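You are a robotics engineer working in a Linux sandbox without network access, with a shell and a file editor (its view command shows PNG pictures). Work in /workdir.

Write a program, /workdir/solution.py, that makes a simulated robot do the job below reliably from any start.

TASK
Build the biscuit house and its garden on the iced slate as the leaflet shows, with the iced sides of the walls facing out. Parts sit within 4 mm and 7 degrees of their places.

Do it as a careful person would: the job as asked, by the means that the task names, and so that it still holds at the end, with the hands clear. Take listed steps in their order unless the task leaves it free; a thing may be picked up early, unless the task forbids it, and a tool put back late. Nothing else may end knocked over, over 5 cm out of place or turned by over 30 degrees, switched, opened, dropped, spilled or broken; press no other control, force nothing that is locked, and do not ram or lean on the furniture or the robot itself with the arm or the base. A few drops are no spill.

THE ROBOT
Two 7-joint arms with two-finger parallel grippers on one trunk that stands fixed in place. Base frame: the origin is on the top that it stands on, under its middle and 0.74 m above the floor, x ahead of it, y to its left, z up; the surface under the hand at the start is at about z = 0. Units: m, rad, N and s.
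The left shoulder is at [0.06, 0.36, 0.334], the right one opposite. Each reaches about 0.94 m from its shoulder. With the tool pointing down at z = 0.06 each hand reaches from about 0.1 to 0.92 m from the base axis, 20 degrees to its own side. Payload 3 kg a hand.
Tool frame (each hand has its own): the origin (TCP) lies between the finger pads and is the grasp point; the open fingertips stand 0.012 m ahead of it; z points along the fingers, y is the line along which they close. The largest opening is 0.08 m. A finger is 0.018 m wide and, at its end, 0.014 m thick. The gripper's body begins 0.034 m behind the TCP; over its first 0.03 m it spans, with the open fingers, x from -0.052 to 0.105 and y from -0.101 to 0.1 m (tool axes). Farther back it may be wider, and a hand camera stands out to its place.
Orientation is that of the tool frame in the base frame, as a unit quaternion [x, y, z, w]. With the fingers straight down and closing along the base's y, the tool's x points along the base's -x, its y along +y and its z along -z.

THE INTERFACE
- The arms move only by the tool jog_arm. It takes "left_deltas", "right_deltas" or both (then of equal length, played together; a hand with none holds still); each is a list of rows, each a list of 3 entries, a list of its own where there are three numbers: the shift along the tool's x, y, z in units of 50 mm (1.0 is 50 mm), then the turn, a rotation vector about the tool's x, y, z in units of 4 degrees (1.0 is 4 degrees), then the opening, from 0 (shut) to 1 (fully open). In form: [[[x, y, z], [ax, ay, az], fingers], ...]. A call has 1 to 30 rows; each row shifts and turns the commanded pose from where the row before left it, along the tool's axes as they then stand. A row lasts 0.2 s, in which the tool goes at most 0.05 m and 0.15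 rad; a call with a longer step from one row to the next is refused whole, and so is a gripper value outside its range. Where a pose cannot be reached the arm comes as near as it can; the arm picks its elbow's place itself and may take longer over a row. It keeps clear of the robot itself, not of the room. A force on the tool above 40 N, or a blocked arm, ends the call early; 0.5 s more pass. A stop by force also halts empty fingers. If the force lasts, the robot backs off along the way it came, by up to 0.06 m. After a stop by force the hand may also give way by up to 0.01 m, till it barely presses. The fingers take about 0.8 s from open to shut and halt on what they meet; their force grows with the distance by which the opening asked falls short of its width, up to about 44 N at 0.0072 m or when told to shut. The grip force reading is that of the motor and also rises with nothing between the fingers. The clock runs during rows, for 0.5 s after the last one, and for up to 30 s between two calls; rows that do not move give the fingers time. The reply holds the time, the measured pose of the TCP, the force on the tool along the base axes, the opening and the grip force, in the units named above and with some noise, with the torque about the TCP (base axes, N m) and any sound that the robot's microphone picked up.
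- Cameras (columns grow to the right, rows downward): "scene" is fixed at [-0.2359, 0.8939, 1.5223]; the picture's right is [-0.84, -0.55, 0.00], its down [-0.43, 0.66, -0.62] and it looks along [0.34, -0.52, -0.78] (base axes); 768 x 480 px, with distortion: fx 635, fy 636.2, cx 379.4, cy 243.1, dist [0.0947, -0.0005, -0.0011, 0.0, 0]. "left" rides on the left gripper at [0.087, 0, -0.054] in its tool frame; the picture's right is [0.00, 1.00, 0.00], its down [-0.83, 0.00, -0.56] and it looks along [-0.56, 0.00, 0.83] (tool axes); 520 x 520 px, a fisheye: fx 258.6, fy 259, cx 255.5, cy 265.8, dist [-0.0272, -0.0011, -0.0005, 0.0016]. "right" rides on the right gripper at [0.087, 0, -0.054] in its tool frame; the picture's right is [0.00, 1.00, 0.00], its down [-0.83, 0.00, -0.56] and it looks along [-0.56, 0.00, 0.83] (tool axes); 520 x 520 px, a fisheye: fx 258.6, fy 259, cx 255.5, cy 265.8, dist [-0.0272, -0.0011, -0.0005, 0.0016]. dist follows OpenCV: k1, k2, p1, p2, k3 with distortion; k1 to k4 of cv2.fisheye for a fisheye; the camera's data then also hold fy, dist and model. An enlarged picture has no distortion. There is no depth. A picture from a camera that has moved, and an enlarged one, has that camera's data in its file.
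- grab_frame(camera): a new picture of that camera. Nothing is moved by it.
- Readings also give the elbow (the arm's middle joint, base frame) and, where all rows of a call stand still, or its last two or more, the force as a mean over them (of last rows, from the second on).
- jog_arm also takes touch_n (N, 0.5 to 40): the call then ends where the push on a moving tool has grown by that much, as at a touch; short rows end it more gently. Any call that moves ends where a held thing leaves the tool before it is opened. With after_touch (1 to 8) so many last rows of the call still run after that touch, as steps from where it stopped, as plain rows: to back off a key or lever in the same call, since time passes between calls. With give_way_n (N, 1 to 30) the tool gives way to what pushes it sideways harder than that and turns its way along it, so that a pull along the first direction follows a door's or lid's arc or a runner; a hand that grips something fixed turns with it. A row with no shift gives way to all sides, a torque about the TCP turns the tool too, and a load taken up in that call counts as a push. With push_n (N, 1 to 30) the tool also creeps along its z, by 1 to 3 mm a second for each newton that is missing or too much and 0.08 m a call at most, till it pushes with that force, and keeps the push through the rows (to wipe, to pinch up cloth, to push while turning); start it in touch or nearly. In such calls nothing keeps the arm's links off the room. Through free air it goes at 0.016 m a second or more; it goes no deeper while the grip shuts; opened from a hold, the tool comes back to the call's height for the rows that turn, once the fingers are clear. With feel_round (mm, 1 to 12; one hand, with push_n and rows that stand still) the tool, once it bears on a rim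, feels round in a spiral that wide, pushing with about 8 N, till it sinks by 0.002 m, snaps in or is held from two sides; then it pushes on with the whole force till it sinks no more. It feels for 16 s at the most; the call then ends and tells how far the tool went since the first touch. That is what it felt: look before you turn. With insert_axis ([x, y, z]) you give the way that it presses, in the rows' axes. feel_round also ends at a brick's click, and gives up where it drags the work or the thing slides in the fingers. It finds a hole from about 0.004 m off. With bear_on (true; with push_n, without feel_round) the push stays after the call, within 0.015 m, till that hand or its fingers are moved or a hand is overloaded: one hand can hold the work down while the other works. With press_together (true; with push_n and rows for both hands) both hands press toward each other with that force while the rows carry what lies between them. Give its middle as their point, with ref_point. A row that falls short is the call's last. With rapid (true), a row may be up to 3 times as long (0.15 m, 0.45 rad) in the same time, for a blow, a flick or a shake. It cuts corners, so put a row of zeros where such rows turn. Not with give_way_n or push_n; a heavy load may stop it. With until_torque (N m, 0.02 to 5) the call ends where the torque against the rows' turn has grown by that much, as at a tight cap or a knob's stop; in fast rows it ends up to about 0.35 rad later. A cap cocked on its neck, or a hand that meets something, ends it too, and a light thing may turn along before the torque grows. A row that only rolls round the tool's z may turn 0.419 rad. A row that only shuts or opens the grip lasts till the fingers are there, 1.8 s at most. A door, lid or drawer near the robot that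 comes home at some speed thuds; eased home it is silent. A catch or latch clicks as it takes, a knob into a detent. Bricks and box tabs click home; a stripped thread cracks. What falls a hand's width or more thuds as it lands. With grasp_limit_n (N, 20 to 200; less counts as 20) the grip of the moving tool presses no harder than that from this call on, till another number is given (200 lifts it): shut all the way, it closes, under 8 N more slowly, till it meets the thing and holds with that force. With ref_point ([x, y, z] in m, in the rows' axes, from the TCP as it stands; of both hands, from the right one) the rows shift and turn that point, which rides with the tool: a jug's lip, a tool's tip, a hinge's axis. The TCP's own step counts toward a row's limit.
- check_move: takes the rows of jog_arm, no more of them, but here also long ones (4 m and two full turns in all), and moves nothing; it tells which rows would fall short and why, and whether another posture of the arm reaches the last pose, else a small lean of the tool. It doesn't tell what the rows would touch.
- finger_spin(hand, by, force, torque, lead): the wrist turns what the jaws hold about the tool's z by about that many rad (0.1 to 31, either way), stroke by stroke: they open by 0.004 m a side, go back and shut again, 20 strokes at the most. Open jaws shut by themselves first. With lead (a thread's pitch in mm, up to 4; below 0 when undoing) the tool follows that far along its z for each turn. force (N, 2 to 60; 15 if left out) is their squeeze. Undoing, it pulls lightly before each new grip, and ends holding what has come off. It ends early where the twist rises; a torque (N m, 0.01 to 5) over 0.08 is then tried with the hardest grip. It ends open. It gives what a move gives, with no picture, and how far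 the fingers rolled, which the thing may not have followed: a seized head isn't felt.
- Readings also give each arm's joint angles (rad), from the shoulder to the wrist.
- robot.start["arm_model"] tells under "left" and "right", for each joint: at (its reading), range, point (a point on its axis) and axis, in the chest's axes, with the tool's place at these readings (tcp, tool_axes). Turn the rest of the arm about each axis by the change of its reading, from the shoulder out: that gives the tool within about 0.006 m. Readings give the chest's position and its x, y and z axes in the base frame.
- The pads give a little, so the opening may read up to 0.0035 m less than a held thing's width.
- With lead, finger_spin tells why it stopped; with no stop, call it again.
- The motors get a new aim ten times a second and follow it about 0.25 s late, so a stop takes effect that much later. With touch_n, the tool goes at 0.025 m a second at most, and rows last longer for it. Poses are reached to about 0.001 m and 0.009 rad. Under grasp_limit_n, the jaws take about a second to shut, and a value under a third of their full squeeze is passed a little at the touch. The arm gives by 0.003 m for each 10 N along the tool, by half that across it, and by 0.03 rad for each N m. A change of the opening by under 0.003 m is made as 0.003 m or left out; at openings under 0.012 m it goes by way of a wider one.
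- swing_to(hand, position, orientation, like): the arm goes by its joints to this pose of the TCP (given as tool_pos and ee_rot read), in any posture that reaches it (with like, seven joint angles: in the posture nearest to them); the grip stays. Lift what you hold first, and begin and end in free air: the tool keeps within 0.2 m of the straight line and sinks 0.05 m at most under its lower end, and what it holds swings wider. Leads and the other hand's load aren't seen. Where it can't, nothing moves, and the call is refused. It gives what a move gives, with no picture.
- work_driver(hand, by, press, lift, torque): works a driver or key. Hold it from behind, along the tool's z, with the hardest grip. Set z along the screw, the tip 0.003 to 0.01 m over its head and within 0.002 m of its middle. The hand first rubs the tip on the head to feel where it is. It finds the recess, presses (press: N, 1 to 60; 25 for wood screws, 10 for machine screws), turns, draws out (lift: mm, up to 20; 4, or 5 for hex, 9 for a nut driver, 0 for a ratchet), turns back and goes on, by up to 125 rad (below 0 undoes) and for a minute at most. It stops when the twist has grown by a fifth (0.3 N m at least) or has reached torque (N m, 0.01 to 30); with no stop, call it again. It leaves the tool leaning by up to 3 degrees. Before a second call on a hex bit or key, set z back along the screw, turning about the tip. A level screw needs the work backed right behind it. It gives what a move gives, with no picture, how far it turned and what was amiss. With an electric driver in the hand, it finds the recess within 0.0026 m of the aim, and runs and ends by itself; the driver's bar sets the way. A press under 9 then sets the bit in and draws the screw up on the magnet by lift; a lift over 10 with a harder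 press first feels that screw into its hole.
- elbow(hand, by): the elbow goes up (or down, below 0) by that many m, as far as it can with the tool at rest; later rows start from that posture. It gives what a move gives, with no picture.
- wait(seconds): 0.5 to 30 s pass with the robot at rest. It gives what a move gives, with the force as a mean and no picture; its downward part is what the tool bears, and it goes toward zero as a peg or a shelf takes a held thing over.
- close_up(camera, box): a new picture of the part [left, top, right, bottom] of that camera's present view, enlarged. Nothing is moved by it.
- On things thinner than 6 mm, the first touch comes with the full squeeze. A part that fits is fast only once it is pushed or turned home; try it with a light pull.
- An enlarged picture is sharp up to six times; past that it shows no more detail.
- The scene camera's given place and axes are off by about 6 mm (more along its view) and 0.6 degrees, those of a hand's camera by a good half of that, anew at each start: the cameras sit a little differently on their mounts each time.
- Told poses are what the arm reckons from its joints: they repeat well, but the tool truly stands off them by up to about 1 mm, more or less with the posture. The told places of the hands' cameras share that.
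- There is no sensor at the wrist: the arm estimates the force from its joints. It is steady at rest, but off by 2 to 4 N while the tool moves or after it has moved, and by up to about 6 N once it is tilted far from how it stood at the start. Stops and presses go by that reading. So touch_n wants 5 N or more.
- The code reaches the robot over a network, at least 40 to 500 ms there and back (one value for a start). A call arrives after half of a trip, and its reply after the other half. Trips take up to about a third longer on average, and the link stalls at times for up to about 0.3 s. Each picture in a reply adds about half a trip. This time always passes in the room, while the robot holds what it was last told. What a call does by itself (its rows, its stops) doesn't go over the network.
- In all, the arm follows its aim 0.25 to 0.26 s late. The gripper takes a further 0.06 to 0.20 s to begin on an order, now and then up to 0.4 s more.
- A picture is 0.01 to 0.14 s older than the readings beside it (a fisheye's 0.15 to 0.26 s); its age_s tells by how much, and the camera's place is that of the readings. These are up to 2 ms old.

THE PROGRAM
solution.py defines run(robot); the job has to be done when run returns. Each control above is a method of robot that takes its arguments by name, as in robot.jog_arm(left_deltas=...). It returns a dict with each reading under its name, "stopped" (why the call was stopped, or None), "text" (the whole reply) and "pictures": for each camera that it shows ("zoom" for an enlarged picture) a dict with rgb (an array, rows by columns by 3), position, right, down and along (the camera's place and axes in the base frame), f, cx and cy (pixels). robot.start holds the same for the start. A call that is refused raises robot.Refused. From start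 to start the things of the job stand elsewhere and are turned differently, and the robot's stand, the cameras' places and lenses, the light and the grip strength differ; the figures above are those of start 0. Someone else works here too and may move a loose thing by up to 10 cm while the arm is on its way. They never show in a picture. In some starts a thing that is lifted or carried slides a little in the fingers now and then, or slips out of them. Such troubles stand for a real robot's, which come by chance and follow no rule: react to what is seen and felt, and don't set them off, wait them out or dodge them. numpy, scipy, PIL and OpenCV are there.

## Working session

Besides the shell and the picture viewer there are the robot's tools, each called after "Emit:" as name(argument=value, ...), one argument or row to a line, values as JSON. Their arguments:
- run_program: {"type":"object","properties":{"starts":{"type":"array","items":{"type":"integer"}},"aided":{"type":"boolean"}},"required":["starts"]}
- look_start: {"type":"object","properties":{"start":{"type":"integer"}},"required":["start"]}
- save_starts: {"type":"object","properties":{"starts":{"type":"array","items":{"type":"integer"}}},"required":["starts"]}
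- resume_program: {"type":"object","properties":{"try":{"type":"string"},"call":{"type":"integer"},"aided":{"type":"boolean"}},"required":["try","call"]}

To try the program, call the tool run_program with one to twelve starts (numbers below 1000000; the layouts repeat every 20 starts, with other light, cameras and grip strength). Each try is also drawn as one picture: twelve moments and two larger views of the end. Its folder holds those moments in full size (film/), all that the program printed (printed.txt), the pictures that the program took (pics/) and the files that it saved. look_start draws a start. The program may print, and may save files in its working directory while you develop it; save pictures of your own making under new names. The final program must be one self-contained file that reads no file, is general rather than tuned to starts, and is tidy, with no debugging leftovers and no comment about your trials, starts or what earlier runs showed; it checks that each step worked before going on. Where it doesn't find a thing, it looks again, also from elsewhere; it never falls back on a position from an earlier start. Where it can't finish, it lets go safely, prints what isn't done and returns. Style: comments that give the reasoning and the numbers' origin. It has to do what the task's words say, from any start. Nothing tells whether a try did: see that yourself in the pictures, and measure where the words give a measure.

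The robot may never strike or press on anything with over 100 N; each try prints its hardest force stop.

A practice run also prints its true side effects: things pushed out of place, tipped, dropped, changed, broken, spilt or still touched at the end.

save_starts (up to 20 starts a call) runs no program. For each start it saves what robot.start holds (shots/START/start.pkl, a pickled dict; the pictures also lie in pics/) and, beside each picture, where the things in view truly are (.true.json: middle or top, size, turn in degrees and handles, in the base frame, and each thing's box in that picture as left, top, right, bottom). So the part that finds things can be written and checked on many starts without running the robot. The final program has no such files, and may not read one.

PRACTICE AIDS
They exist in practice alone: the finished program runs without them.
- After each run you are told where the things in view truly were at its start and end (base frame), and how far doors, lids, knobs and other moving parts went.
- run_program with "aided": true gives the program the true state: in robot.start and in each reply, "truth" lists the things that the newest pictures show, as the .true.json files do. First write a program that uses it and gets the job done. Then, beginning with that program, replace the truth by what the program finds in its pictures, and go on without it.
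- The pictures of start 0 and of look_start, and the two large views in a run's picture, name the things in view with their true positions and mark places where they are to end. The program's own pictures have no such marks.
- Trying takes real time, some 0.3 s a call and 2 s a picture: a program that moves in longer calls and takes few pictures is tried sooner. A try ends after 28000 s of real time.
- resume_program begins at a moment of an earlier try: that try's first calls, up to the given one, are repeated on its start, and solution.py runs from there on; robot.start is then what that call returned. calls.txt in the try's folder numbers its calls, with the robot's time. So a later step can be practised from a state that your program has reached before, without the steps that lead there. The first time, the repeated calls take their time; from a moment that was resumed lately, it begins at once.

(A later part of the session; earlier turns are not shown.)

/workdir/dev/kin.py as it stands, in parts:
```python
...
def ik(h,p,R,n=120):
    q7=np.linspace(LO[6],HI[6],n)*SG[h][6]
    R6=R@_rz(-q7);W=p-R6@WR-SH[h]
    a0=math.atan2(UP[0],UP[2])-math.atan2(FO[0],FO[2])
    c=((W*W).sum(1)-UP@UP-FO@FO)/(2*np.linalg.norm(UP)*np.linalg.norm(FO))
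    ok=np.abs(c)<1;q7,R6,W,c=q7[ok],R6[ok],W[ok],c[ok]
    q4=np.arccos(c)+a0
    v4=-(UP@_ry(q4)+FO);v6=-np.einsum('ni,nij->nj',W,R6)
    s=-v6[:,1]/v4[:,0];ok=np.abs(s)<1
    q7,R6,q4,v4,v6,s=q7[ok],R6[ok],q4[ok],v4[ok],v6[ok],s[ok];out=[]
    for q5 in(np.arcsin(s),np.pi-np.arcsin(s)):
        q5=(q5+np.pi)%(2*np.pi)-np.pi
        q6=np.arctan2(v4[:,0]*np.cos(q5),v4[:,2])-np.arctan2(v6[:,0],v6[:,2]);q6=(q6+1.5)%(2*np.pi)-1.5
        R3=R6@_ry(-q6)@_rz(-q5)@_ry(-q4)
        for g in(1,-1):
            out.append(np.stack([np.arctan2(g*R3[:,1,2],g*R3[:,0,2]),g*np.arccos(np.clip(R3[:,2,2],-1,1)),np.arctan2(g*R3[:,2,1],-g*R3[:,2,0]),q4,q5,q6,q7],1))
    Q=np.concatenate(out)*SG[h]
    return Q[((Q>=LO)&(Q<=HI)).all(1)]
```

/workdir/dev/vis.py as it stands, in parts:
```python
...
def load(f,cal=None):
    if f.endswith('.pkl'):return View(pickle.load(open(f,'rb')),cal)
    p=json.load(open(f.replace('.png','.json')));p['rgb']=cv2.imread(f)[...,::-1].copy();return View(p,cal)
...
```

```bash
mkdir -p /workdir/src && cd /workdir/src && cat > a_head.py <<'EOF'
"""Builds the biscuit house and its garden on the iced slate, in the leaflet's order.

The hand cameras are first calibrated on the slate. Every part is then found by its colour,
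measured by fitting its outline, taken with a grasp that suits both its rack and its place,
measured again in the fingers together with the slate, and lowered under a force guard.
Lengths are in m, angles in rad, poses are 4x4 matrices in the base frame.
"""
import itertools
import math
from math import pi, radians

import cv2
import numpy as np
from numpy.linalg import inv, norm
from scipy.optimize import least_squares
from scipy.spatial.transform import Rotation

HANDS = ("left", "right")
OTHER = {"left": "right", "right": "left"}
X, Y, Z = np.eye(3)


class Trouble(Exception):
    """A step did not work; the caller looks again and retries, or gives the part up."""


def note(*words):
    pass


# ---------------------------------------------------------------- poses

def shift(x=0.0, y=0.0, z=0.0):
    T = np.eye(4)
    T[:3, 3] = x, y, z
    return T


def turn(rotvec):
    T = np.eye(4)
    T[:3, :3] = Rotation.from_rotvec(rotvec).as_matrix()
    return T


def planar(x, y, z, yaw=0.0):
    return shift(x, y, z) @ turn(yaw * Z)


def apply(T, points):
    return np.asarray(points, float) @ T[:3, :3].T + T[:3, 3]


def rotvec_of(T):
    return Rotation.from_matrix(T[:3, :3]).as_rotvec()


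def yaw_of(T):
    return math.atan2(T[1, 0], T[0, 0])


def unit(v):
    return v / (norm(v, axis=-1, keepdims=True) + 1e-12)


def tool_down(heading, lean=0.0):
    """Fingers down, the camera looking along `heading`; a lean above 0 lifts the camera."""
    return turn(heading * Z) @ turn((pi + lean) * Y)


def apart(A, B):
    """Distance and angle between two poses."""
    return norm(A[:3, 3] - B[:3, 3]), norm(rotvec_of(inv(A) @ B))

EOF
cat > b_shapes.py <<'EOF'

# ---------------------------------------------------------------- solids, for clearance and sight

class Solids:
    """Boxes and upright cylinders: a pose, half sizes and a flag for round ones each."""

    def __init__(self, poses=(), halves=(), rounds=()):
        self.poses = np.reshape(poses, (-1, 4, 4))
        self.halves = np.reshape(halves, (-1, 3))
        self.rounds = np.array(rounds, bool)

    def __add__(self, other):
        return Solids(np.r_[self.poses, other.poses], np.r_[self.halves, other.halves],
                      np.r_[self.rounds, other.rounds])

    def at(self, T):
        return Solids(T @ self.poses, self.halves, self.rounds)

    def near(self, point, reach):
        keep = self.distances(np.reshape(point, (1, 3)))[:, 0] < reach
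        return Solids(self.poses[keep], self.halves[keep], self.rounds[keep])

    def _local(self, points):
        return (points - self.poses[:, None, :3, 3]) @ self.poses[:, :3, :3]

    def distances(self, points):
        """Signed distance of every point (columns) from every solid (rows)."""
        local = np.abs(self._local(points))
        local[self.rounds, :, 0] = np.hypot(local[self.rounds, :, 0], local[self.rounds, :, 1])
        local[self.rounds, :, 1] = 0
        over = local - self.halves[:, None]
        x, y, z = over[..., 0], over[..., 1], over[..., 2]
        out = np.sqrt(np.maximum(x, 0) ** 2 + np.maximum(y, 0) ** 2 + np.maximum(z, 0) ** 2)
        return out + np.minimum(np.maximum(np.maximum(x, y), z), 0)

    def distance(self, points):
        flat = np.reshape(points, (-1, 3))
        return self.distances(flat).min(0, initial=1.0).reshape(np.shape(points)[:-1])

    def hide(self, eye, points, grow=0.001):
        """Which points are hidden from the eye (slab test; the last 2 mm of a ray don't count)."""
        start = self._local(eye[None])
        step = self._local(points - 0.002 * unit(points - eye)) - start + 1e-12
        half = self.halves[:, None] + grow
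        a, b = (-half - start) / step, (half - start) / step
        enter, leave = np.minimum(a, b).max(2), np.maximum(a, b).min(2)
        return ((enter < leave) & (enter < 1) & (leave > 0)).any(0)

    def skin(self, spacing):
        """Points all over the solids' faces."""
        out = []
        for T, half, is_round in zip(self.poses, self.halves, self.rounds):
            axes = [np.linspace(-1, 1, int(2 * h / spacing) + 2) for h in half]
            grid = np.stack(np.meshgrid(*axes), -1).reshape(-1, 3)
            grid = grid[np.abs(grid).max(1) > 0.999]
            if is_round:
                grid[:, :2] /= np.maximum(norm(grid[:, :2], axis=1, keepdims=True), 1)
            out.append(apply(T, grid * half))
        return np.concatenate(out)


def box(x, y, z, is_round=False):
    """A box from its ranges; a single number r stands for -r to r."""
    spans = np.array([(-s, s) if np.isscalar(s) else sorted(s) for s in (x, y, z)], float)
    return Solids([shift(*spans.mean(1))], [np.diff(spans)[:, 0] / 2], [is_round])


def post(radius, z):
    return box(radius, radius, z, True)


def union(solids):
    return sum(solids, Solids())


# The hand in its tool frame, measured on one hand with the other's camera. It lies within the
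# robot's data (body from 0.034 behind the TCP, x -0.052 to 0.105, y +-0.101).
HAND_BODY = union([
    box(0.024, 0.101, (-0.034, -0.055)), box(0.031, 0.102, (-0.055, -0.100)),   # palm
    box((-0.053, -0.024), 0.019, (-0.042, -0.084)),                             # box on its back
    box((0.074, 0.110), 0.016, (-0.046, -0.084)),                               # camera
    box((0.030, 0.075), 0.010, (-0.066, -0.100)),                               # camera stalk
    box(0.046, 0.095, (-0.100, -0.150))])                                       # flange
PAD_MIDDLE, PAD_END = 0.0035, 0.012     # the pads run from -0.005 to 0.012 along the tool
MAX_GAP = 0.08


def fingers(gap):
    """Both fingers: a pad 16 mm thick, then a shank that slants outwards."""
    steps = [(0.009, 0.0, 0.016, (-0.005, PAD_END)), (0.010, 0.008, 0.022, (-0.014, -0.005)),
             (0.011, 0.011, 0.027, (-0.034, -0.014))]
    return union(box(x, (side * (gap / 2 + a), side * (gap / 2 + b)), z)
                 for side in (1, -1) for x, a, b, z in steps)


BODY_SKIN = HAND_BODY.skin(0.009)
COARSE_BODY_SKIN = HAND_BODY.skin(0.035)


# ---------------------------------------------------------------- the parts

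class Mesh:
    """Lofts (stacks of anticlockwise rings) with points along their edges, to predict outlines."""

    def __init__(self, lofts, spacing=0.002):
        self.faces = []
        for rings in map(np.array, lofts):
            self.faces += [rings[0][::-1], rings[-1]]
            for low, high in zip(rings, rings[1:]):
                self.faces += [np.array([low[i - 1], low[i], high[i], high[i - 1]])
                               for i in range(len(low))]
        edges = {}
        for face in self.faces:
            normal = unit(np.cross(face, np.roll(face, -1, 0)).sum(0))
            for a, b in zip(face, np.roll(face, -1, 0)):
                edges.setdefault(tuple(sorted([tuple(a), tuple(b)])), []).append(normal)
        rows = []
        for (a, b), normals in edges.items():
            a, b = np.array(a), np.array(b)
            n = max(1, round(norm(b - a) / spacing))
            rows += [[a + (b - a) * (i + 0.5) / n, unit(b - a), *normals] for i in range(n)]
        self.points, self.tangents, self.normals_a, self.normals_b = np.swapaxes(rows, 0, 1)


def lathe(profile, section=(1.0,) * 24):
    """Rings for (radius, height) pairs; `section` scales the radius round the circle."""
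    angles = np.arange(len(section)) * 2 * pi / len(section)
    ring = np.c_[np.cos(angles) * section, np.sin(angles) * section, 0 * angles]
    return [r * ring + z * Z for r, z in profile]


def slab(right_half, thickness):
    """An upright biscuit from the right half of its outline (x, z)."""
    outline = list(right_half) + [(-x, z) for x, z in reversed(right_half) if x > 0]
    return [[(x, y, z) for x, z in outline] for y in (thickness / 2, -thickness / 2)]


class Kind:
    """What is known of one sort of part. Its frame has the origin under its middle and z up;
    the icing of a wall or gable is on its -y side.

    grips: (heading, point between the pads, width there). turns: the angles about its z that
    leave it looking the same. leans: the tool's leans about the closing line that are tried.
    """

    def __init__(self, name, colour, lofts, solids, grips, turns, leans, play=0.014):
        self.name, self.colour, self.mesh, self.solids = name, colour, Mesh(lofts), solids
        self.grips, self.turns, self.leans, self.play = grips, turns, np.radians(leans), play
        self.skin = solids.skin(0.012)
        self.middle = (self.mesh.points.max(0) + self.mesh.points.min(0)) / 2
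        self.radius = norm(self.mesh.points - self.middle, axis=1).max()
        self.is_round = len(turns) > 6


def around(n):
    return np.arange(n) * 2 * pi / n


def grips(headings, height, width, x=0.0):
    return [(h, np.array([x, 0.0, height]), width) for h in headings]


# All sizes below were read off close-ups from several sides, to about 0.3 mm.
ROOF_PITCH = radians(35)
GABLE_OUTLINE = [(0.050, 0), (0.050, 0.036), (0.065, 0.0445), (0.0695, 0.051), (0.0655, 0.0545),
                 (0.0605, 0.048), (0.003, 0.088)]
GABLE_SOLIDS = union([box(0.050, 0.0035, (0, 0.055)), box(0.0695, 0.0035, (0.040, 0.0545))] + [
    box((0, side * 0.069), 0.0035, (-0.030, 0)).at(shift(z=0.089) @ turn(side * ROOF_PITCH * Y))
    for side in (1, -1)])
FENCE_OUTLINE = [(0.025, 0)] + [(0.025 - 0.00625 * i, 0.032 if i % 2 else 0.027) for i in range(5)]
STAR_SECTION = (1.0, 0.925, 0.832, 0.795, 0.832, 0.925) * 6     # every 10 degrees, a point on +x
STAR_THICKNESS, STAR_BORE = 0.011, 0.0048
TIP_SECTION = (1.0, 0.88) * 8
ALONG_X = turn(pi / 2 * Y)
WIDE_LEANS = (0, 10, 20, 30, 40, -10, -20, -30)


def gable(name):
    return Kind(name, "biscuit", [slab(GABLE_OUTLINE, 0.007)], GABLE_SOLIDS,
                grips(around(2), 0.078, 0.007), [0.0], (0, 15, -15))


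def star(name, radius):
    # It is taken across two valleys, where flat pads centre it.
    return Kind(name, "green", [lathe([(radius, 0), (radius, STAR_THICKNESS)], STAR_SECTION)],
                post(0.92 * radius, (0, STAR_THICKNESS)),
                grips(around(6), 0.010, 1.73 * radius), around(6), WIDE_LEANS)


DOOR_GABLE, WINDOW_GABLE = gable("door gable"), gable("round window gable")
WALL = Kind("wall", "biscuit", [slab([(0.046, 0), (0.046, 0.052)], 0.007)],
            box(0.046, 0.0035, (0, 0.052)), grips(around(2), 0.046, 0.007), [0.0], (0, 10, 20))
ROOF = Kind("roof", "chocolate",
            [[[(0.035, -0.066, z), (0.035, 0.066, z), (-0.035, 0.066, z), (-0.035, -0.066, z)]
              for z in (0, 0.006)]],
            box(0.035, 0.066, (0, 0.006)) + post(0.009, (0.006, 0.026)),
            grips(around(8), 0.017, 0.018), around(2), (0,))
ROLL = Kind("wafer roll", "wafer",
            [[apply(shift(z=0.007) @ ALONG_X, r) for r in lathe([(0.007, -0.06), (0.007, 0.06)])]],
            post(0.007, (-0.06, 0.06)).at(shift(z=0.007) @ ALONG_X),
            [g for x in (0, -0.02, 0.02) for g in grips(around(2), 0.0105, 0.014, x)],
            around(2), WIDE_LEANS)
STICK = Kind("chocolate stick", "chocolate", [lathe([(0.004, 0), (0.004, 0.071), (0.003, 0.072)])],
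             post(0.004, (0, 0.072)), grips(around(12), 0.058, 0.008), around(12), (0,))
STARS = [star("large star", 0.0285), star("medium star", 0.0235), star("small star", 0.0185),
         star("tiny star", 0.0135)]
TIP = Kind("meringue tip", "meringue",
           [lathe([(0.0103, 0), (0.0103, 0.016)], TIP_SECTION), lathe([(0.0095, 0.0161), (0.001, 0.033)])],
           post(0.010, (0, 0.020)) + post(0.006, (0.020, 0.033)),
           grips(around(16), 0.0105, 0.020), around(16), WIDE_LEANS)
SNOWMAN = Kind("snowman", "sugar",
               [lathe([(0.0135, 0), (0.0135, 0.018), (0.011, 0.023), (0.010, 0.026), (0.010, 0.0365),
                       (0.0078, 0.040), (0.007, 0.0401), (0.006, 0.048)])],
               post(0.0135, (0, 0.024)) + post(0.010, (0.024, 0.040)) + post(0.007, (0.040, 0.048)),
               grips(around(12), 0.035, 0.020), around(12), WIDE_LEANS)
# A fence is taken by its ends: across its faces the palm would reach over the roof.
FENCE = Kind("fence", "wafer", [slab(FENCE_OUTLINE, 0.006)], box(0.025, 0.003, (0, 0.032)),
             grips((pi / 2, -pi / 2), 0.021, 0.050), around(2), WIDE_LEANS, play=0.010)

# The slate's frame: origin under its middle, x along its long side, the fences on its -y side.
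SLATE_HALF, SLATE_TOP = (0.130, 0.100), 0.012
ICING_HALF, ICING_TOP = (0.125, 0.095), 0.015
HOUSE, FLOOR_HALF, RAIL_TOP = (-0.042, 0.026), (0.0425, 0.046), 0.025
SOCKET, SOCKET_TOP, SOCKET_BORE = (0.090, 0.030), 0.028, 0.00435
RING, RING_TOP = (0.085, -0.062), 0.021
FENCE_SLOTS, FENCE_RAIL_TOP = [(-0.088, -0.080), (0.004, -0.080)], 0.023
SLATE_SOLIDS = union([box(*SLATE_HALF, (0, ICING_TOP)),
                      box(0.056, 0.059, (ICING_TOP, RAIL_TOP)).at(shift(*HOUSE)),
                      post(0.011, (ICING_TOP, SOCKET_TOP)).at(shift(*SOCKET)),
                      post(0.019, (ICING_TOP, RING_TOP)).at(shift(*RING))]
                     + [box(0.031, 0.009, (ICING_TOP, FENCE_RAIL_TOP)).at(shift(*s)) for s in FENCE_SLOTS])
BOARD_HALF, BOARD_TOP = (0.140, 0.130), 0.010


class Place:
    """Where a part belongs on the slate. Its foot is lined up `entry` above that pose, and it is
    let go `drop` above it."""

    def __init__(self, kind, pose, entry, drop=0.0):
        self.kind, self.pose, self.entry, self.drop = kind, pose, entry, drop
        self.part = None


def leaflet():
    """The places in the order of the leaflet's steps 2 to 10 (step 1 is the slate itself)."""
    house = shift(*HOUSE, ICING_TOP)
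    # The gables' grooves run from 46 to 54 mm off the middle and are chamfered on the outside only.
    steps = [[Place(WINDOW_GABLE, house @ planar(0, 0.0503, 0, pi), 0.010),
              Place(DOOR_GABLE, house @ planar(0, -0.0503, 0), 0.010)],
             # A wall first has to pass between the gables, whose edges are 60 mm high there.
             [Place(WALL, house @ planar(side * 0.0465, 0, 0, side * pi / 2), 0.061) for side in (1, -1)],
             # A roof's lower edge rests in the corner of the gables' hooks.
             [Place(ROOF, house @ shift(side * 0.0605, 0, 0.048) @ turn(side * ROOF_PITCH * Y)
                    @ shift(-side * 0.035), 0.008) for side in (1, -1)],
             # The roll lies in the notch between the roofs; the fingertips must stay above them.
             [Place(ROLL, house @ planar(0, 0, 0.0888, pi / 2), 0.008, 0.0045)],
             [Place(STICK, shift(*SOCKET, ICING_TOP), SOCKET_TOP - ICING_TOP)]]
    stick_top = ICING_TOP + 0.072
    for i, kind in enumerate(STARS + [TIP]):
        height = SOCKET_TOP + i * STAR_THICKNESS
        steps.append([Place(kind, shift(*SOCKET, height), stick_top - height)])
    steps.append([Place(SNOWMAN, shift(*RING, ICING_TOP), RING_TOP - ICING_TOP)]
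                 + [Place(FENCE, shift(*s, ICING_TOP), FENCE_RAIL_TOP - ICING_TOP) for s in FENCE_SLOTS])
    return steps

EOF
cat > c_kin.py <<'EOF'

# ---------------------------------------------------------------- the arms' kinematics

# Link vectors with all joints at zero, from robot.start["arm_model"]; the left arm counts its
# joints 1, 3, 5 and 7 the other way round.
UPPER_ARM, FOREARM, WRIST = np.array([[0.0825, 0, 0.316], [-0.0825, 0, 0.384], [-0.088, 0, 0.207]])
SENSE = {"left": np.array([-1, 1, -1, 1, -1, 1, -1.0]), "right": np.ones(7)}
# Spheres round the links: (frame, x, y, z, radius). Frames: 0 base, 1 shoulder, 2 upper arm,
# 3 elbow, 4 forearm (from the wrist), 5 wrist.
LINK_SPHERES = np.array([
    (0, 0, 0, -0.28, 0.085), (0, -0.07, 0, -0.28, 0.08), (0, 0, 0, -0.18, 0.065), (0, 0, 0, -0.09, 0.072),
    (1, 0, 0.07, 0, 0.06), (1, 0, -0.07, 0, 0.06),
    (2, 0, 0, 0.09, 0.07), (2, 0, 0, 0.17, 0.063), (2, 0.02, 0, 0.25, 0.065),
    (3, 0, 0.055, 0, 0.058), (3, 0, -0.055, 0, 0.058),
    (4, 0, 0, -0.29, 0.062), (4, 0, 0, -0.21, 0.062), (4, 0, 0.035, -0.11, 0.06), (4, 0, -0.035, -0.11, 0.06),
    (4, 0, 0.07, 0, 0.055), (4, 0, -0.07, 0, 0.055),
    (5, 0, 0, 0, 0.056), (5, -0.088, 0, -0.02, 0.052), (5, -0.088, 0, 0.05, 0.048)])
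RADII = LINK_SPHERES[:, 4]
TRUNK_LINKS, FOREARM_LINKS, WRIST_LINKS, MOVING_LINKS = slice(0, 9), slice(11, 13), slice(15, 20), slice(6, 20)
# The robot's camera mast between the arms: its clamp, its pole and its head.
MAST = union([box((-0.06, 0.08), 0.05, (0, 0.11)), post(0.03, (0, 0.9)).at(shift(-0.015)),
              box(0.12, 0.12, (0.82, 1.1))])


def spin(axis, angles):
    return Rotation.from_rotvec(np.reshape(angles, (-1, 1)) * axis).as_matrix()


class Kinematics:
    def __init__(self, hand, start):
        model = start["arm_model"][hand]
        self.sense = SENSE[hand]
        self.low, self.high = np.transpose(model["range"])
        self.shoulder = np.add(model["point"][0], start["chest position"])

    def forward(self, joints):
        """Tool poses and the centres of the link spheres, for one posture in each row."""
        q = (np.atleast_2d(joints) * self.sense).T
        R1 = spin(Z, q[0])
        R3 = R1 @ spin(Y, q[1]) @ spin(Z, q[2])
        R4 = R3 @ spin(Y, q[3])
        R5 = R4 @ spin(Z, q[4])
        R6 = R5 @ spin(Y, q[5])
        elbow = self.shoulder + R3 @ UPPER_ARM
        wrist = elbow + R4 @ FOREARM
        tools = np.tile(np.eye(4), (len(R1), 1, 1))
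        tools[:, :3, :3], tools[:, :3, 3] = R6 @ spin(Z, q[6]), wrist + R6 @ WRIST
        frames = [(spin(Z, 0 * q[0]), self.shoulder), (R1, self.shoulder), (R3, self.shoulder),
                  (R3, elbow), (R5, wrist), (R6, wrist)]
        spheres = [frames[int(s[0])][0] @ s[1:4] + frames[int(s[0])][1] for s in LINK_SPHERES]
        return tools, np.stack(spheres, 1)

    def postures(self, T, steps=140):
        """All postures that reach T. With joint 7 sampled, the other six follow in closed form:
        the wrist's distance gives joint 4, its direction in the hand 5 and 6, the rest 1 to 3."""
        q7 = np.linspace(self.low[6], self.high[6], steps) * self.sense[6]
        R6 = T[:3, :3] @ spin(Z, -q7)
        wrist = T[:3, 3] - R6 @ WRIST - self.shoulder
        cosine = ((wrist ** 2).sum(1) - UPPER_ARM @ UPPER_ARM - FOREARM @ FOREARM) \
            / (2 * norm(UPPER_ARM) * norm(FOREARM))
        q4 = np.arccos(np.clip(cosine, -1, 1)) + math.atan2(UPPER_ARM[0], UPPER_ARM[2]) \
            - math.atan2(FOREARM[0], FOREARM[2])
        in_forearm = -(UPPER_ARM @ spin(Y, q4) + FOREARM)
        in_hand = -np.einsum("ni,nij->nj", wrist, R6)
        sine = -in_hand[:, 1] / in_forearm[:, 0]
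        solvable = (np.abs(cosine) < 1) & (np.abs(sine) < 1)
        first = np.arcsin(np.clip(sine, -1, 1))
        found = []
        for q5 in (first, np.copysign(pi, first) - first):
            q6 = np.arctan2(in_forearm[:, 0] * np.cos(q5), in_forearm[:, 2]) \
                - np.arctan2(in_hand[:, 0], in_hand[:, 2])
            q6 = (q6 + pi / 2) % (2 * pi) - pi / 2
            R3 = R6 @ spin(Y, -q6) @ spin(Z, -q5) @ spin(Y, -q4)
            for s in (1, -1):
                found.append(np.stack([np.arctan2(s * R3[:, 1, 2], s * R3[:, 0, 2]),
                                       s * np.arccos(np.clip(R3[:, 2, 2], -1, 1)),
                                       np.arctan2(s * R3[:, 2, 1], -s * R3[:, 2, 0]),
                                       q4, q5, q6, q7], 1)[solvable])
        found = np.concatenate(found) * self.sense
        return found[self.slack(found) > 0]

    def slack(self, joints):
        """How far each posture is from the nearest joint stop."""
        return np.minimum(joints - self.low, self.high - joints).min(-1)

    def self_clearance(self, tools, spheres):
        """How far hand and wrist stay from the same arm's column, upper arm and forearm."""
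        skin = COARSE_BODY_SKIN @ np.swapaxes(tools[:, :3, :3], 1, 2) + tools[:, None, :3, 3]
        return np.min([gap_between(skin, 0.0, spheres[:, TRUNK_LINKS], RADII[TRUNK_LINKS]),
                       gap_between(skin, 0.0, spheres[:, FOREARM_LINKS], RADII[FOREARM_LINKS]),
                       gap_between(spheres[:, WRIST_LINKS], RADII[WRIST_LINKS, None],
                                   spheres[:, TRUNK_LINKS], RADII[TRUNK_LINKS])], 0)


def gap_between(a, radii_a, b, radii_b):
    """The least gap between two sets of spheres, for each posture."""
    square = (a ** 2).sum(-1)[..., None] + (b ** 2).sum(-1)[..., None, :] - 2 * a @ np.swapaxes(b, -1, -2)
    return (np.sqrt(np.maximum(square, 0)) - radii_a - radii_b).min((-1, -2))

EOF
cd ..; cat > dev/e6.py <<'EOF'

import time,pickle
def run(robot):
    K={h:Kinematics(h,robot.start) for h in HANDS}
    log=open('log.txt','w')
    def swing(h,T,q):
        t=time.time()
        try:
            r=robot.swing_to(hand=h,position=list(map(float,T[:3,3])),orientation=list(map(float,Rotation.from_matrix(T[:3,:3]).as_quat())),like=list(map(float,q)))
        except robot.Refused as e:
            print('  REFUSED',e,file=log);return None
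        print('  got',r[h+'_joint angles'],'dq',np.abs(r[h+'_joint angles']-q).max().round(2),'err',((r[h+'_tool_pos']-T[:3,3])*1e3).round(1),r['clock'],r['stopped'],r['text'].split('clock')[0],round(time.time()-t,1),file=log);return r
    def best(h,T,flip):
        Q=K[h].postures(T,400);Q=Q[(np.abs(Q[:,4])>1.6)==flip]
        if not len(Q):return None,0
        c=K[h].self_clearance(*K[h].forward(Q));s=K[h].slack(Q)
        i=np.argmax(np.minimum(s,.25)+np.minimum(c,.06)*3-.05*np.abs(Q[:,2])-.03*np.abs(Q[:,0]));return Q[i],c[i]
    T=shift(.38,.45,.4)@tool_down(0);swing('left',T,best('left',T,False)[0])
    for x,y,hd,lean,flip in[(.40,-.3,0,0,False),(.33,-.33,180,30,False),(.26,-.36,180,30,False),(.23,-.39,180,30,False),(.19,-.40,170,40,False),(.40,-.3,0,0,False),(.30,-.33,0,0,True),(.26,-.33,0,0,True),(.23,-.36,0,0,True),(.23,-.36,180,10,True),(.20,-.38,180,15,True),(.20,-.38,90,0,True)]:
        T=shift(x,y,.10 if x<.35 else .2)@tool_down(radians(hd),radians(lean));q,c=best('right',T,flip)
        print(x,y,hd,lean,flip,None if q is None else q.round(2),round(c,3),file=log)
        if q is None:continue
        r=swing('right',T,q)
        if r is None:continue
        d=list(map(float,T[:3,:3].T@[0,0,-.2]))
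        print('  chk',robot.check_move(right_deltas=[[d,[0,0,0],1.]]*8)['text'],file=log)
        r=robot.jog_arm(right_deltas=[[d,[0,0,0],1.]]*4);print('  down',r['right_joint angles'],((r['right_tool_pos']-T[:3,3])*1e3).round(1),r['clock'],r['text'].split('clock')[0],file=log)
        r=robot.jog_arm(right_deltas=[[[-v for v in d],[0,0,0],1.]]*4);print('  up  ',r['right_joint angles'],((r['right_tool_pos']-T[:3,3])*1e3).round(1),r['clock'],file=log)
    log.close()
EOF
cat src/a_head.py src/b_shapes.py src/c_kin.py dev/e6.py > solution.py; python3 -c "
import solution,pickle,numpy as np
st=pickle.load(open('shots/0/start.pkl','rb'));k=solution.Kinematics('left',st);T,s=k.forward(st['left_joint angles']);print(T,len(k.postures(T[0])),k.self_clearance(T,s),len(solution.BODY_SKIN),len(solution.COARSE_BODY_SKIN))"
```

```text
[[[-9.99999388e-01 -5.60254075e-05  1.10476264e-03  6.20830443e-01]
  [-5.65525192e-05  9.99999885e-01 -4.77101245e-04  5.25917372e-02]
  [-1.10473578e-03 -4.77163430e-04 -9.99999276e-01  2.75534988e-01]
  [ 0.00000000e+00  0.00000000e+00  0.00000000e+00  1.00000000e+00]]] 58 [0.18961728] 2392 222
```

Emit:
run_program(
  starts=[0],
)

```text
start 0: the program ran to its end; ended at 31 s after 23 calls; force stops 0; side effects: none; picture: runs/008_start0/film.png
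truly, at the start (base frame, m): iced slate middle [0.339, -0.046, 0.014], turned -84.0 degrees; door gable middle [0.395, 0.302, 0.054], turned -90.0 degrees; biscuit wall middle [0.395, 0.173, 0.036], turned -90.0 degrees; biscuit roof middle [0.42, -0.265, 0.031], turned -90.0 degrees; biscuit fence middle [0.325, 0.338, 0.026], turned -90.0 degrees; round window gable middle [0.46, 0.302, 0.054], turned -90.0 degrees; biscuit wall middle [0.46, 0.173, 0.036], turned -90.0 degrees; biscuit roof middle [0.42, -0.36, 0.031], turned -90.0 degrees; biscuit fence middle [0.325, 0.258, 0.026], turned -90.0 degrees; wafer roll middle [0.259, 0.295, 0.024], turned 0.0 degrees; sugar snowman middle [0.264, 0.192, 0.034], turned 148.0 degrees; chocolate stick middle [0.46, -0.445, 0.046], turned -90.0 degrees; large star biscuit middle [0.28, -0.26, 0.016], turned -90.0 degrees; medium star biscuit middle [0.28, -0.393, 0.016], turned -90.0 degrees; small star biscuit middle [0.28, -0.332, 0.016], turned -90.0 degrees; tiny star biscuit middle [0.211, -0.532, 0.006], turned -131.0 degrees
truly, at the end (base frame, m): iced slate middle [0.339, -0.046, 0.014], turned -84.0 degrees; door gable middle [0.395, 0.302, 0.054], turned -90.0 degrees; biscuit wall middle [0.395, 0.173, 0.036], turned -90.0 degrees; biscuit roof middle [0.42, -0.265, 0.031], turned -90.0 degrees; biscuit fence middle [0.325, 0.338, 0.026], turned -90.0 degrees; round window gable middle [0.46, 0.302, 0.054], turned -90.0 degrees; biscuit wall middle [0.46, 0.173, 0.036], turned -90.0 degrees; biscuit roof middle [0.42, -0.36, 0.031], turned -90.0 degrees; biscuit fence middle [0.325, 0.258, 0.026], turned -90.0 degrees; wafer roll middle [0.259, 0.295, 0.024], turned 0.0 degrees; sugar snowman middle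 [0.264, 0.192, 0.034], turned 148.0 degrees; chocolate stick middle [0.46, -0.445, 0.046], turned -90.0 degrees; large star biscuit middle [0.28, -0.26, 0.016], turned -90.0 degrees; medium star biscuit middle [0.28, -0.393, 0.016], turned -90.0 degrees; small star biscuit middle [0.28, -0.332, 0.016], turned -90.0 degrees; tiny star biscuit middle [0.211, -0.532, 0.006], turned -131.0 degrees
```

```bash
cd /workdir; cut -c1-260 $(ls -d runs/* | tail -1)/log.txt
```

```text
  got [-0.267, -0.728, -0.005, 2.557, -0.005, 1.309, -0.271] dq 0.01 err [-0.3  0.2 -0.5] 2.6 None  3.7
0.4 -0.3 0 0 False [ 0.16 -0.4   0.01  2.87  0.01  0.67  0.17] 0.152
  got [0.155, -0.394, 0.023, 2.868, 0.01, 0.667, 0.169] dq 0.01 err [-0.1 -0.1 -0.1] 4.1 None  1.5
  chk every row is in reach
  down [0.154, -0.267, 0.024, 2.894, 0.014, 0.515, 0.166] [  0.    0.2 -40.1] 5.7 
  up   [0.154, -0.398, 0.023, 2.869, 0.014, 0.668, 0.164] [-0.5  0.1  0.2] 7.2
0.33 -0.33 180 30 False None 0
0.26 -0.36 180 30 False None 0
0.23 -0.39 180 30 False None 0
0.19 -0.4 170 40 False None 0
0.4 -0.3 0 0 False [ 0.16 -0.4   0.01  2.87  0.01  0.67  0.17] 0.152
  got [0.155, -0.396, 0.023, 2.869, 0.016, 0.668, 0.164] dq 0.01 err [-0.5  0.1 -0.1] 8.1 None  1.0
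  chk every row is in reach
  down [0.152, -0.267, 0.026, 2.892, 0.014, 0.517, 0.166] [ -0.1   0.2 -39.9] 9.7 
  up   [0.154, -0.398, 0.026, 2.869, 0.016, 0.668, 0.164] [-0.5  0.1  0.3] 11.2
0.3 -0.33 0 0 True [-0.8   0.2   1.07  2.7   2.66 -0.38 -2.43] 0.066
  got [-0.862, 0.215, 1.155, 2.717, 2.594, -0.387, -2.337] dq 0.09 err [-0.8  0.  -0.1] 15.9 None  5.7
  chk every row is in reach
  down [-0.478, 0.29, 0.831, 2.756, 2.293, -0.281, -1.983] [ -0.4  -0.3 -40. ] 17.5 
  up   [-0.841, 0.211, 1.126, 2.71, 2.616, -0.386, -2.377] [-0.1  0.1 -0.3] 19.0
0.26 -0.33 0 0 True [-1.19  0.15  1.51  2.83  2.66 -0.34 -2.36] 0.023
  got [-1.189, 0.164, 1.517, 2.834, 2.632, -0.337, -2.33] dq 0.03 err [ 0.1 -0.2 -0.3] 20.5 None  2.2
  chk right hand would fall short: row 1, 2, 3, 4, 5, 6, 7, 8 (row 1: the arm would meet the robot's body; short by 0.006 m and 0.0 rad; no clear posture reaches the last pose from here; it does with the tool turned by [-0.192, 0.192, 0.0] rad about the base a
  down [-1.127, 0.169, 1.463, 2.838, 2.606, -0.33, -2.297] [ 0.  -0.1 -3.5] 21.5 
  up   [-1.716, 0.276, 2.059, 2.841, 2.611, -0.49, -2.306] [-0.2  0.  36.4] 22.9
0.23 -0.36 0 0 True [ 1.3  -0.13 -1.12  2.92  2.75 -0.3  -2.59] -0.008
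  REFUSED it found no way there; nothing moved
0.23 -0.36 180 10 True [ 0.22 -0.19 -0.03  3.03  2.85 -0.14  0.47] 0.022
  got [0.197, -0.183, -0.028, 3.025, 2.876, -0.134, 0.428] dq 0.04 err [-0.5 -0.2 -0.4] 27.7 None  7.0
  chk right hand would fall short: row 3, 4, 5, 6, 7, 8 (row 3: the arm would meet the robot's body; short by 0.004 m and 0.0 rad; no clear posture reaches the last pose from here; it does with the tool turned by [0.262, 0.0, 0.052] rad about the base axes)
  down [-0.304, -0.063, 0.499, 3.016, 2.861, -0.014, 0.473] [  0.   -0.4 -26.1] 29.1 
  up   [0.356, -0.257, -0.133, 3.035, 2.777, -0.204, 0.572] [ 0.2  0.  13.7] 30.5
0.2 -0.38 180 15 True None 0
0.2 -0.38 90 0 True [ 0.65 -0.14 -0.62  3.    2.83 -0.27  1.9 ] -0.027
  REFUSED it found no way there; nothing moved
```

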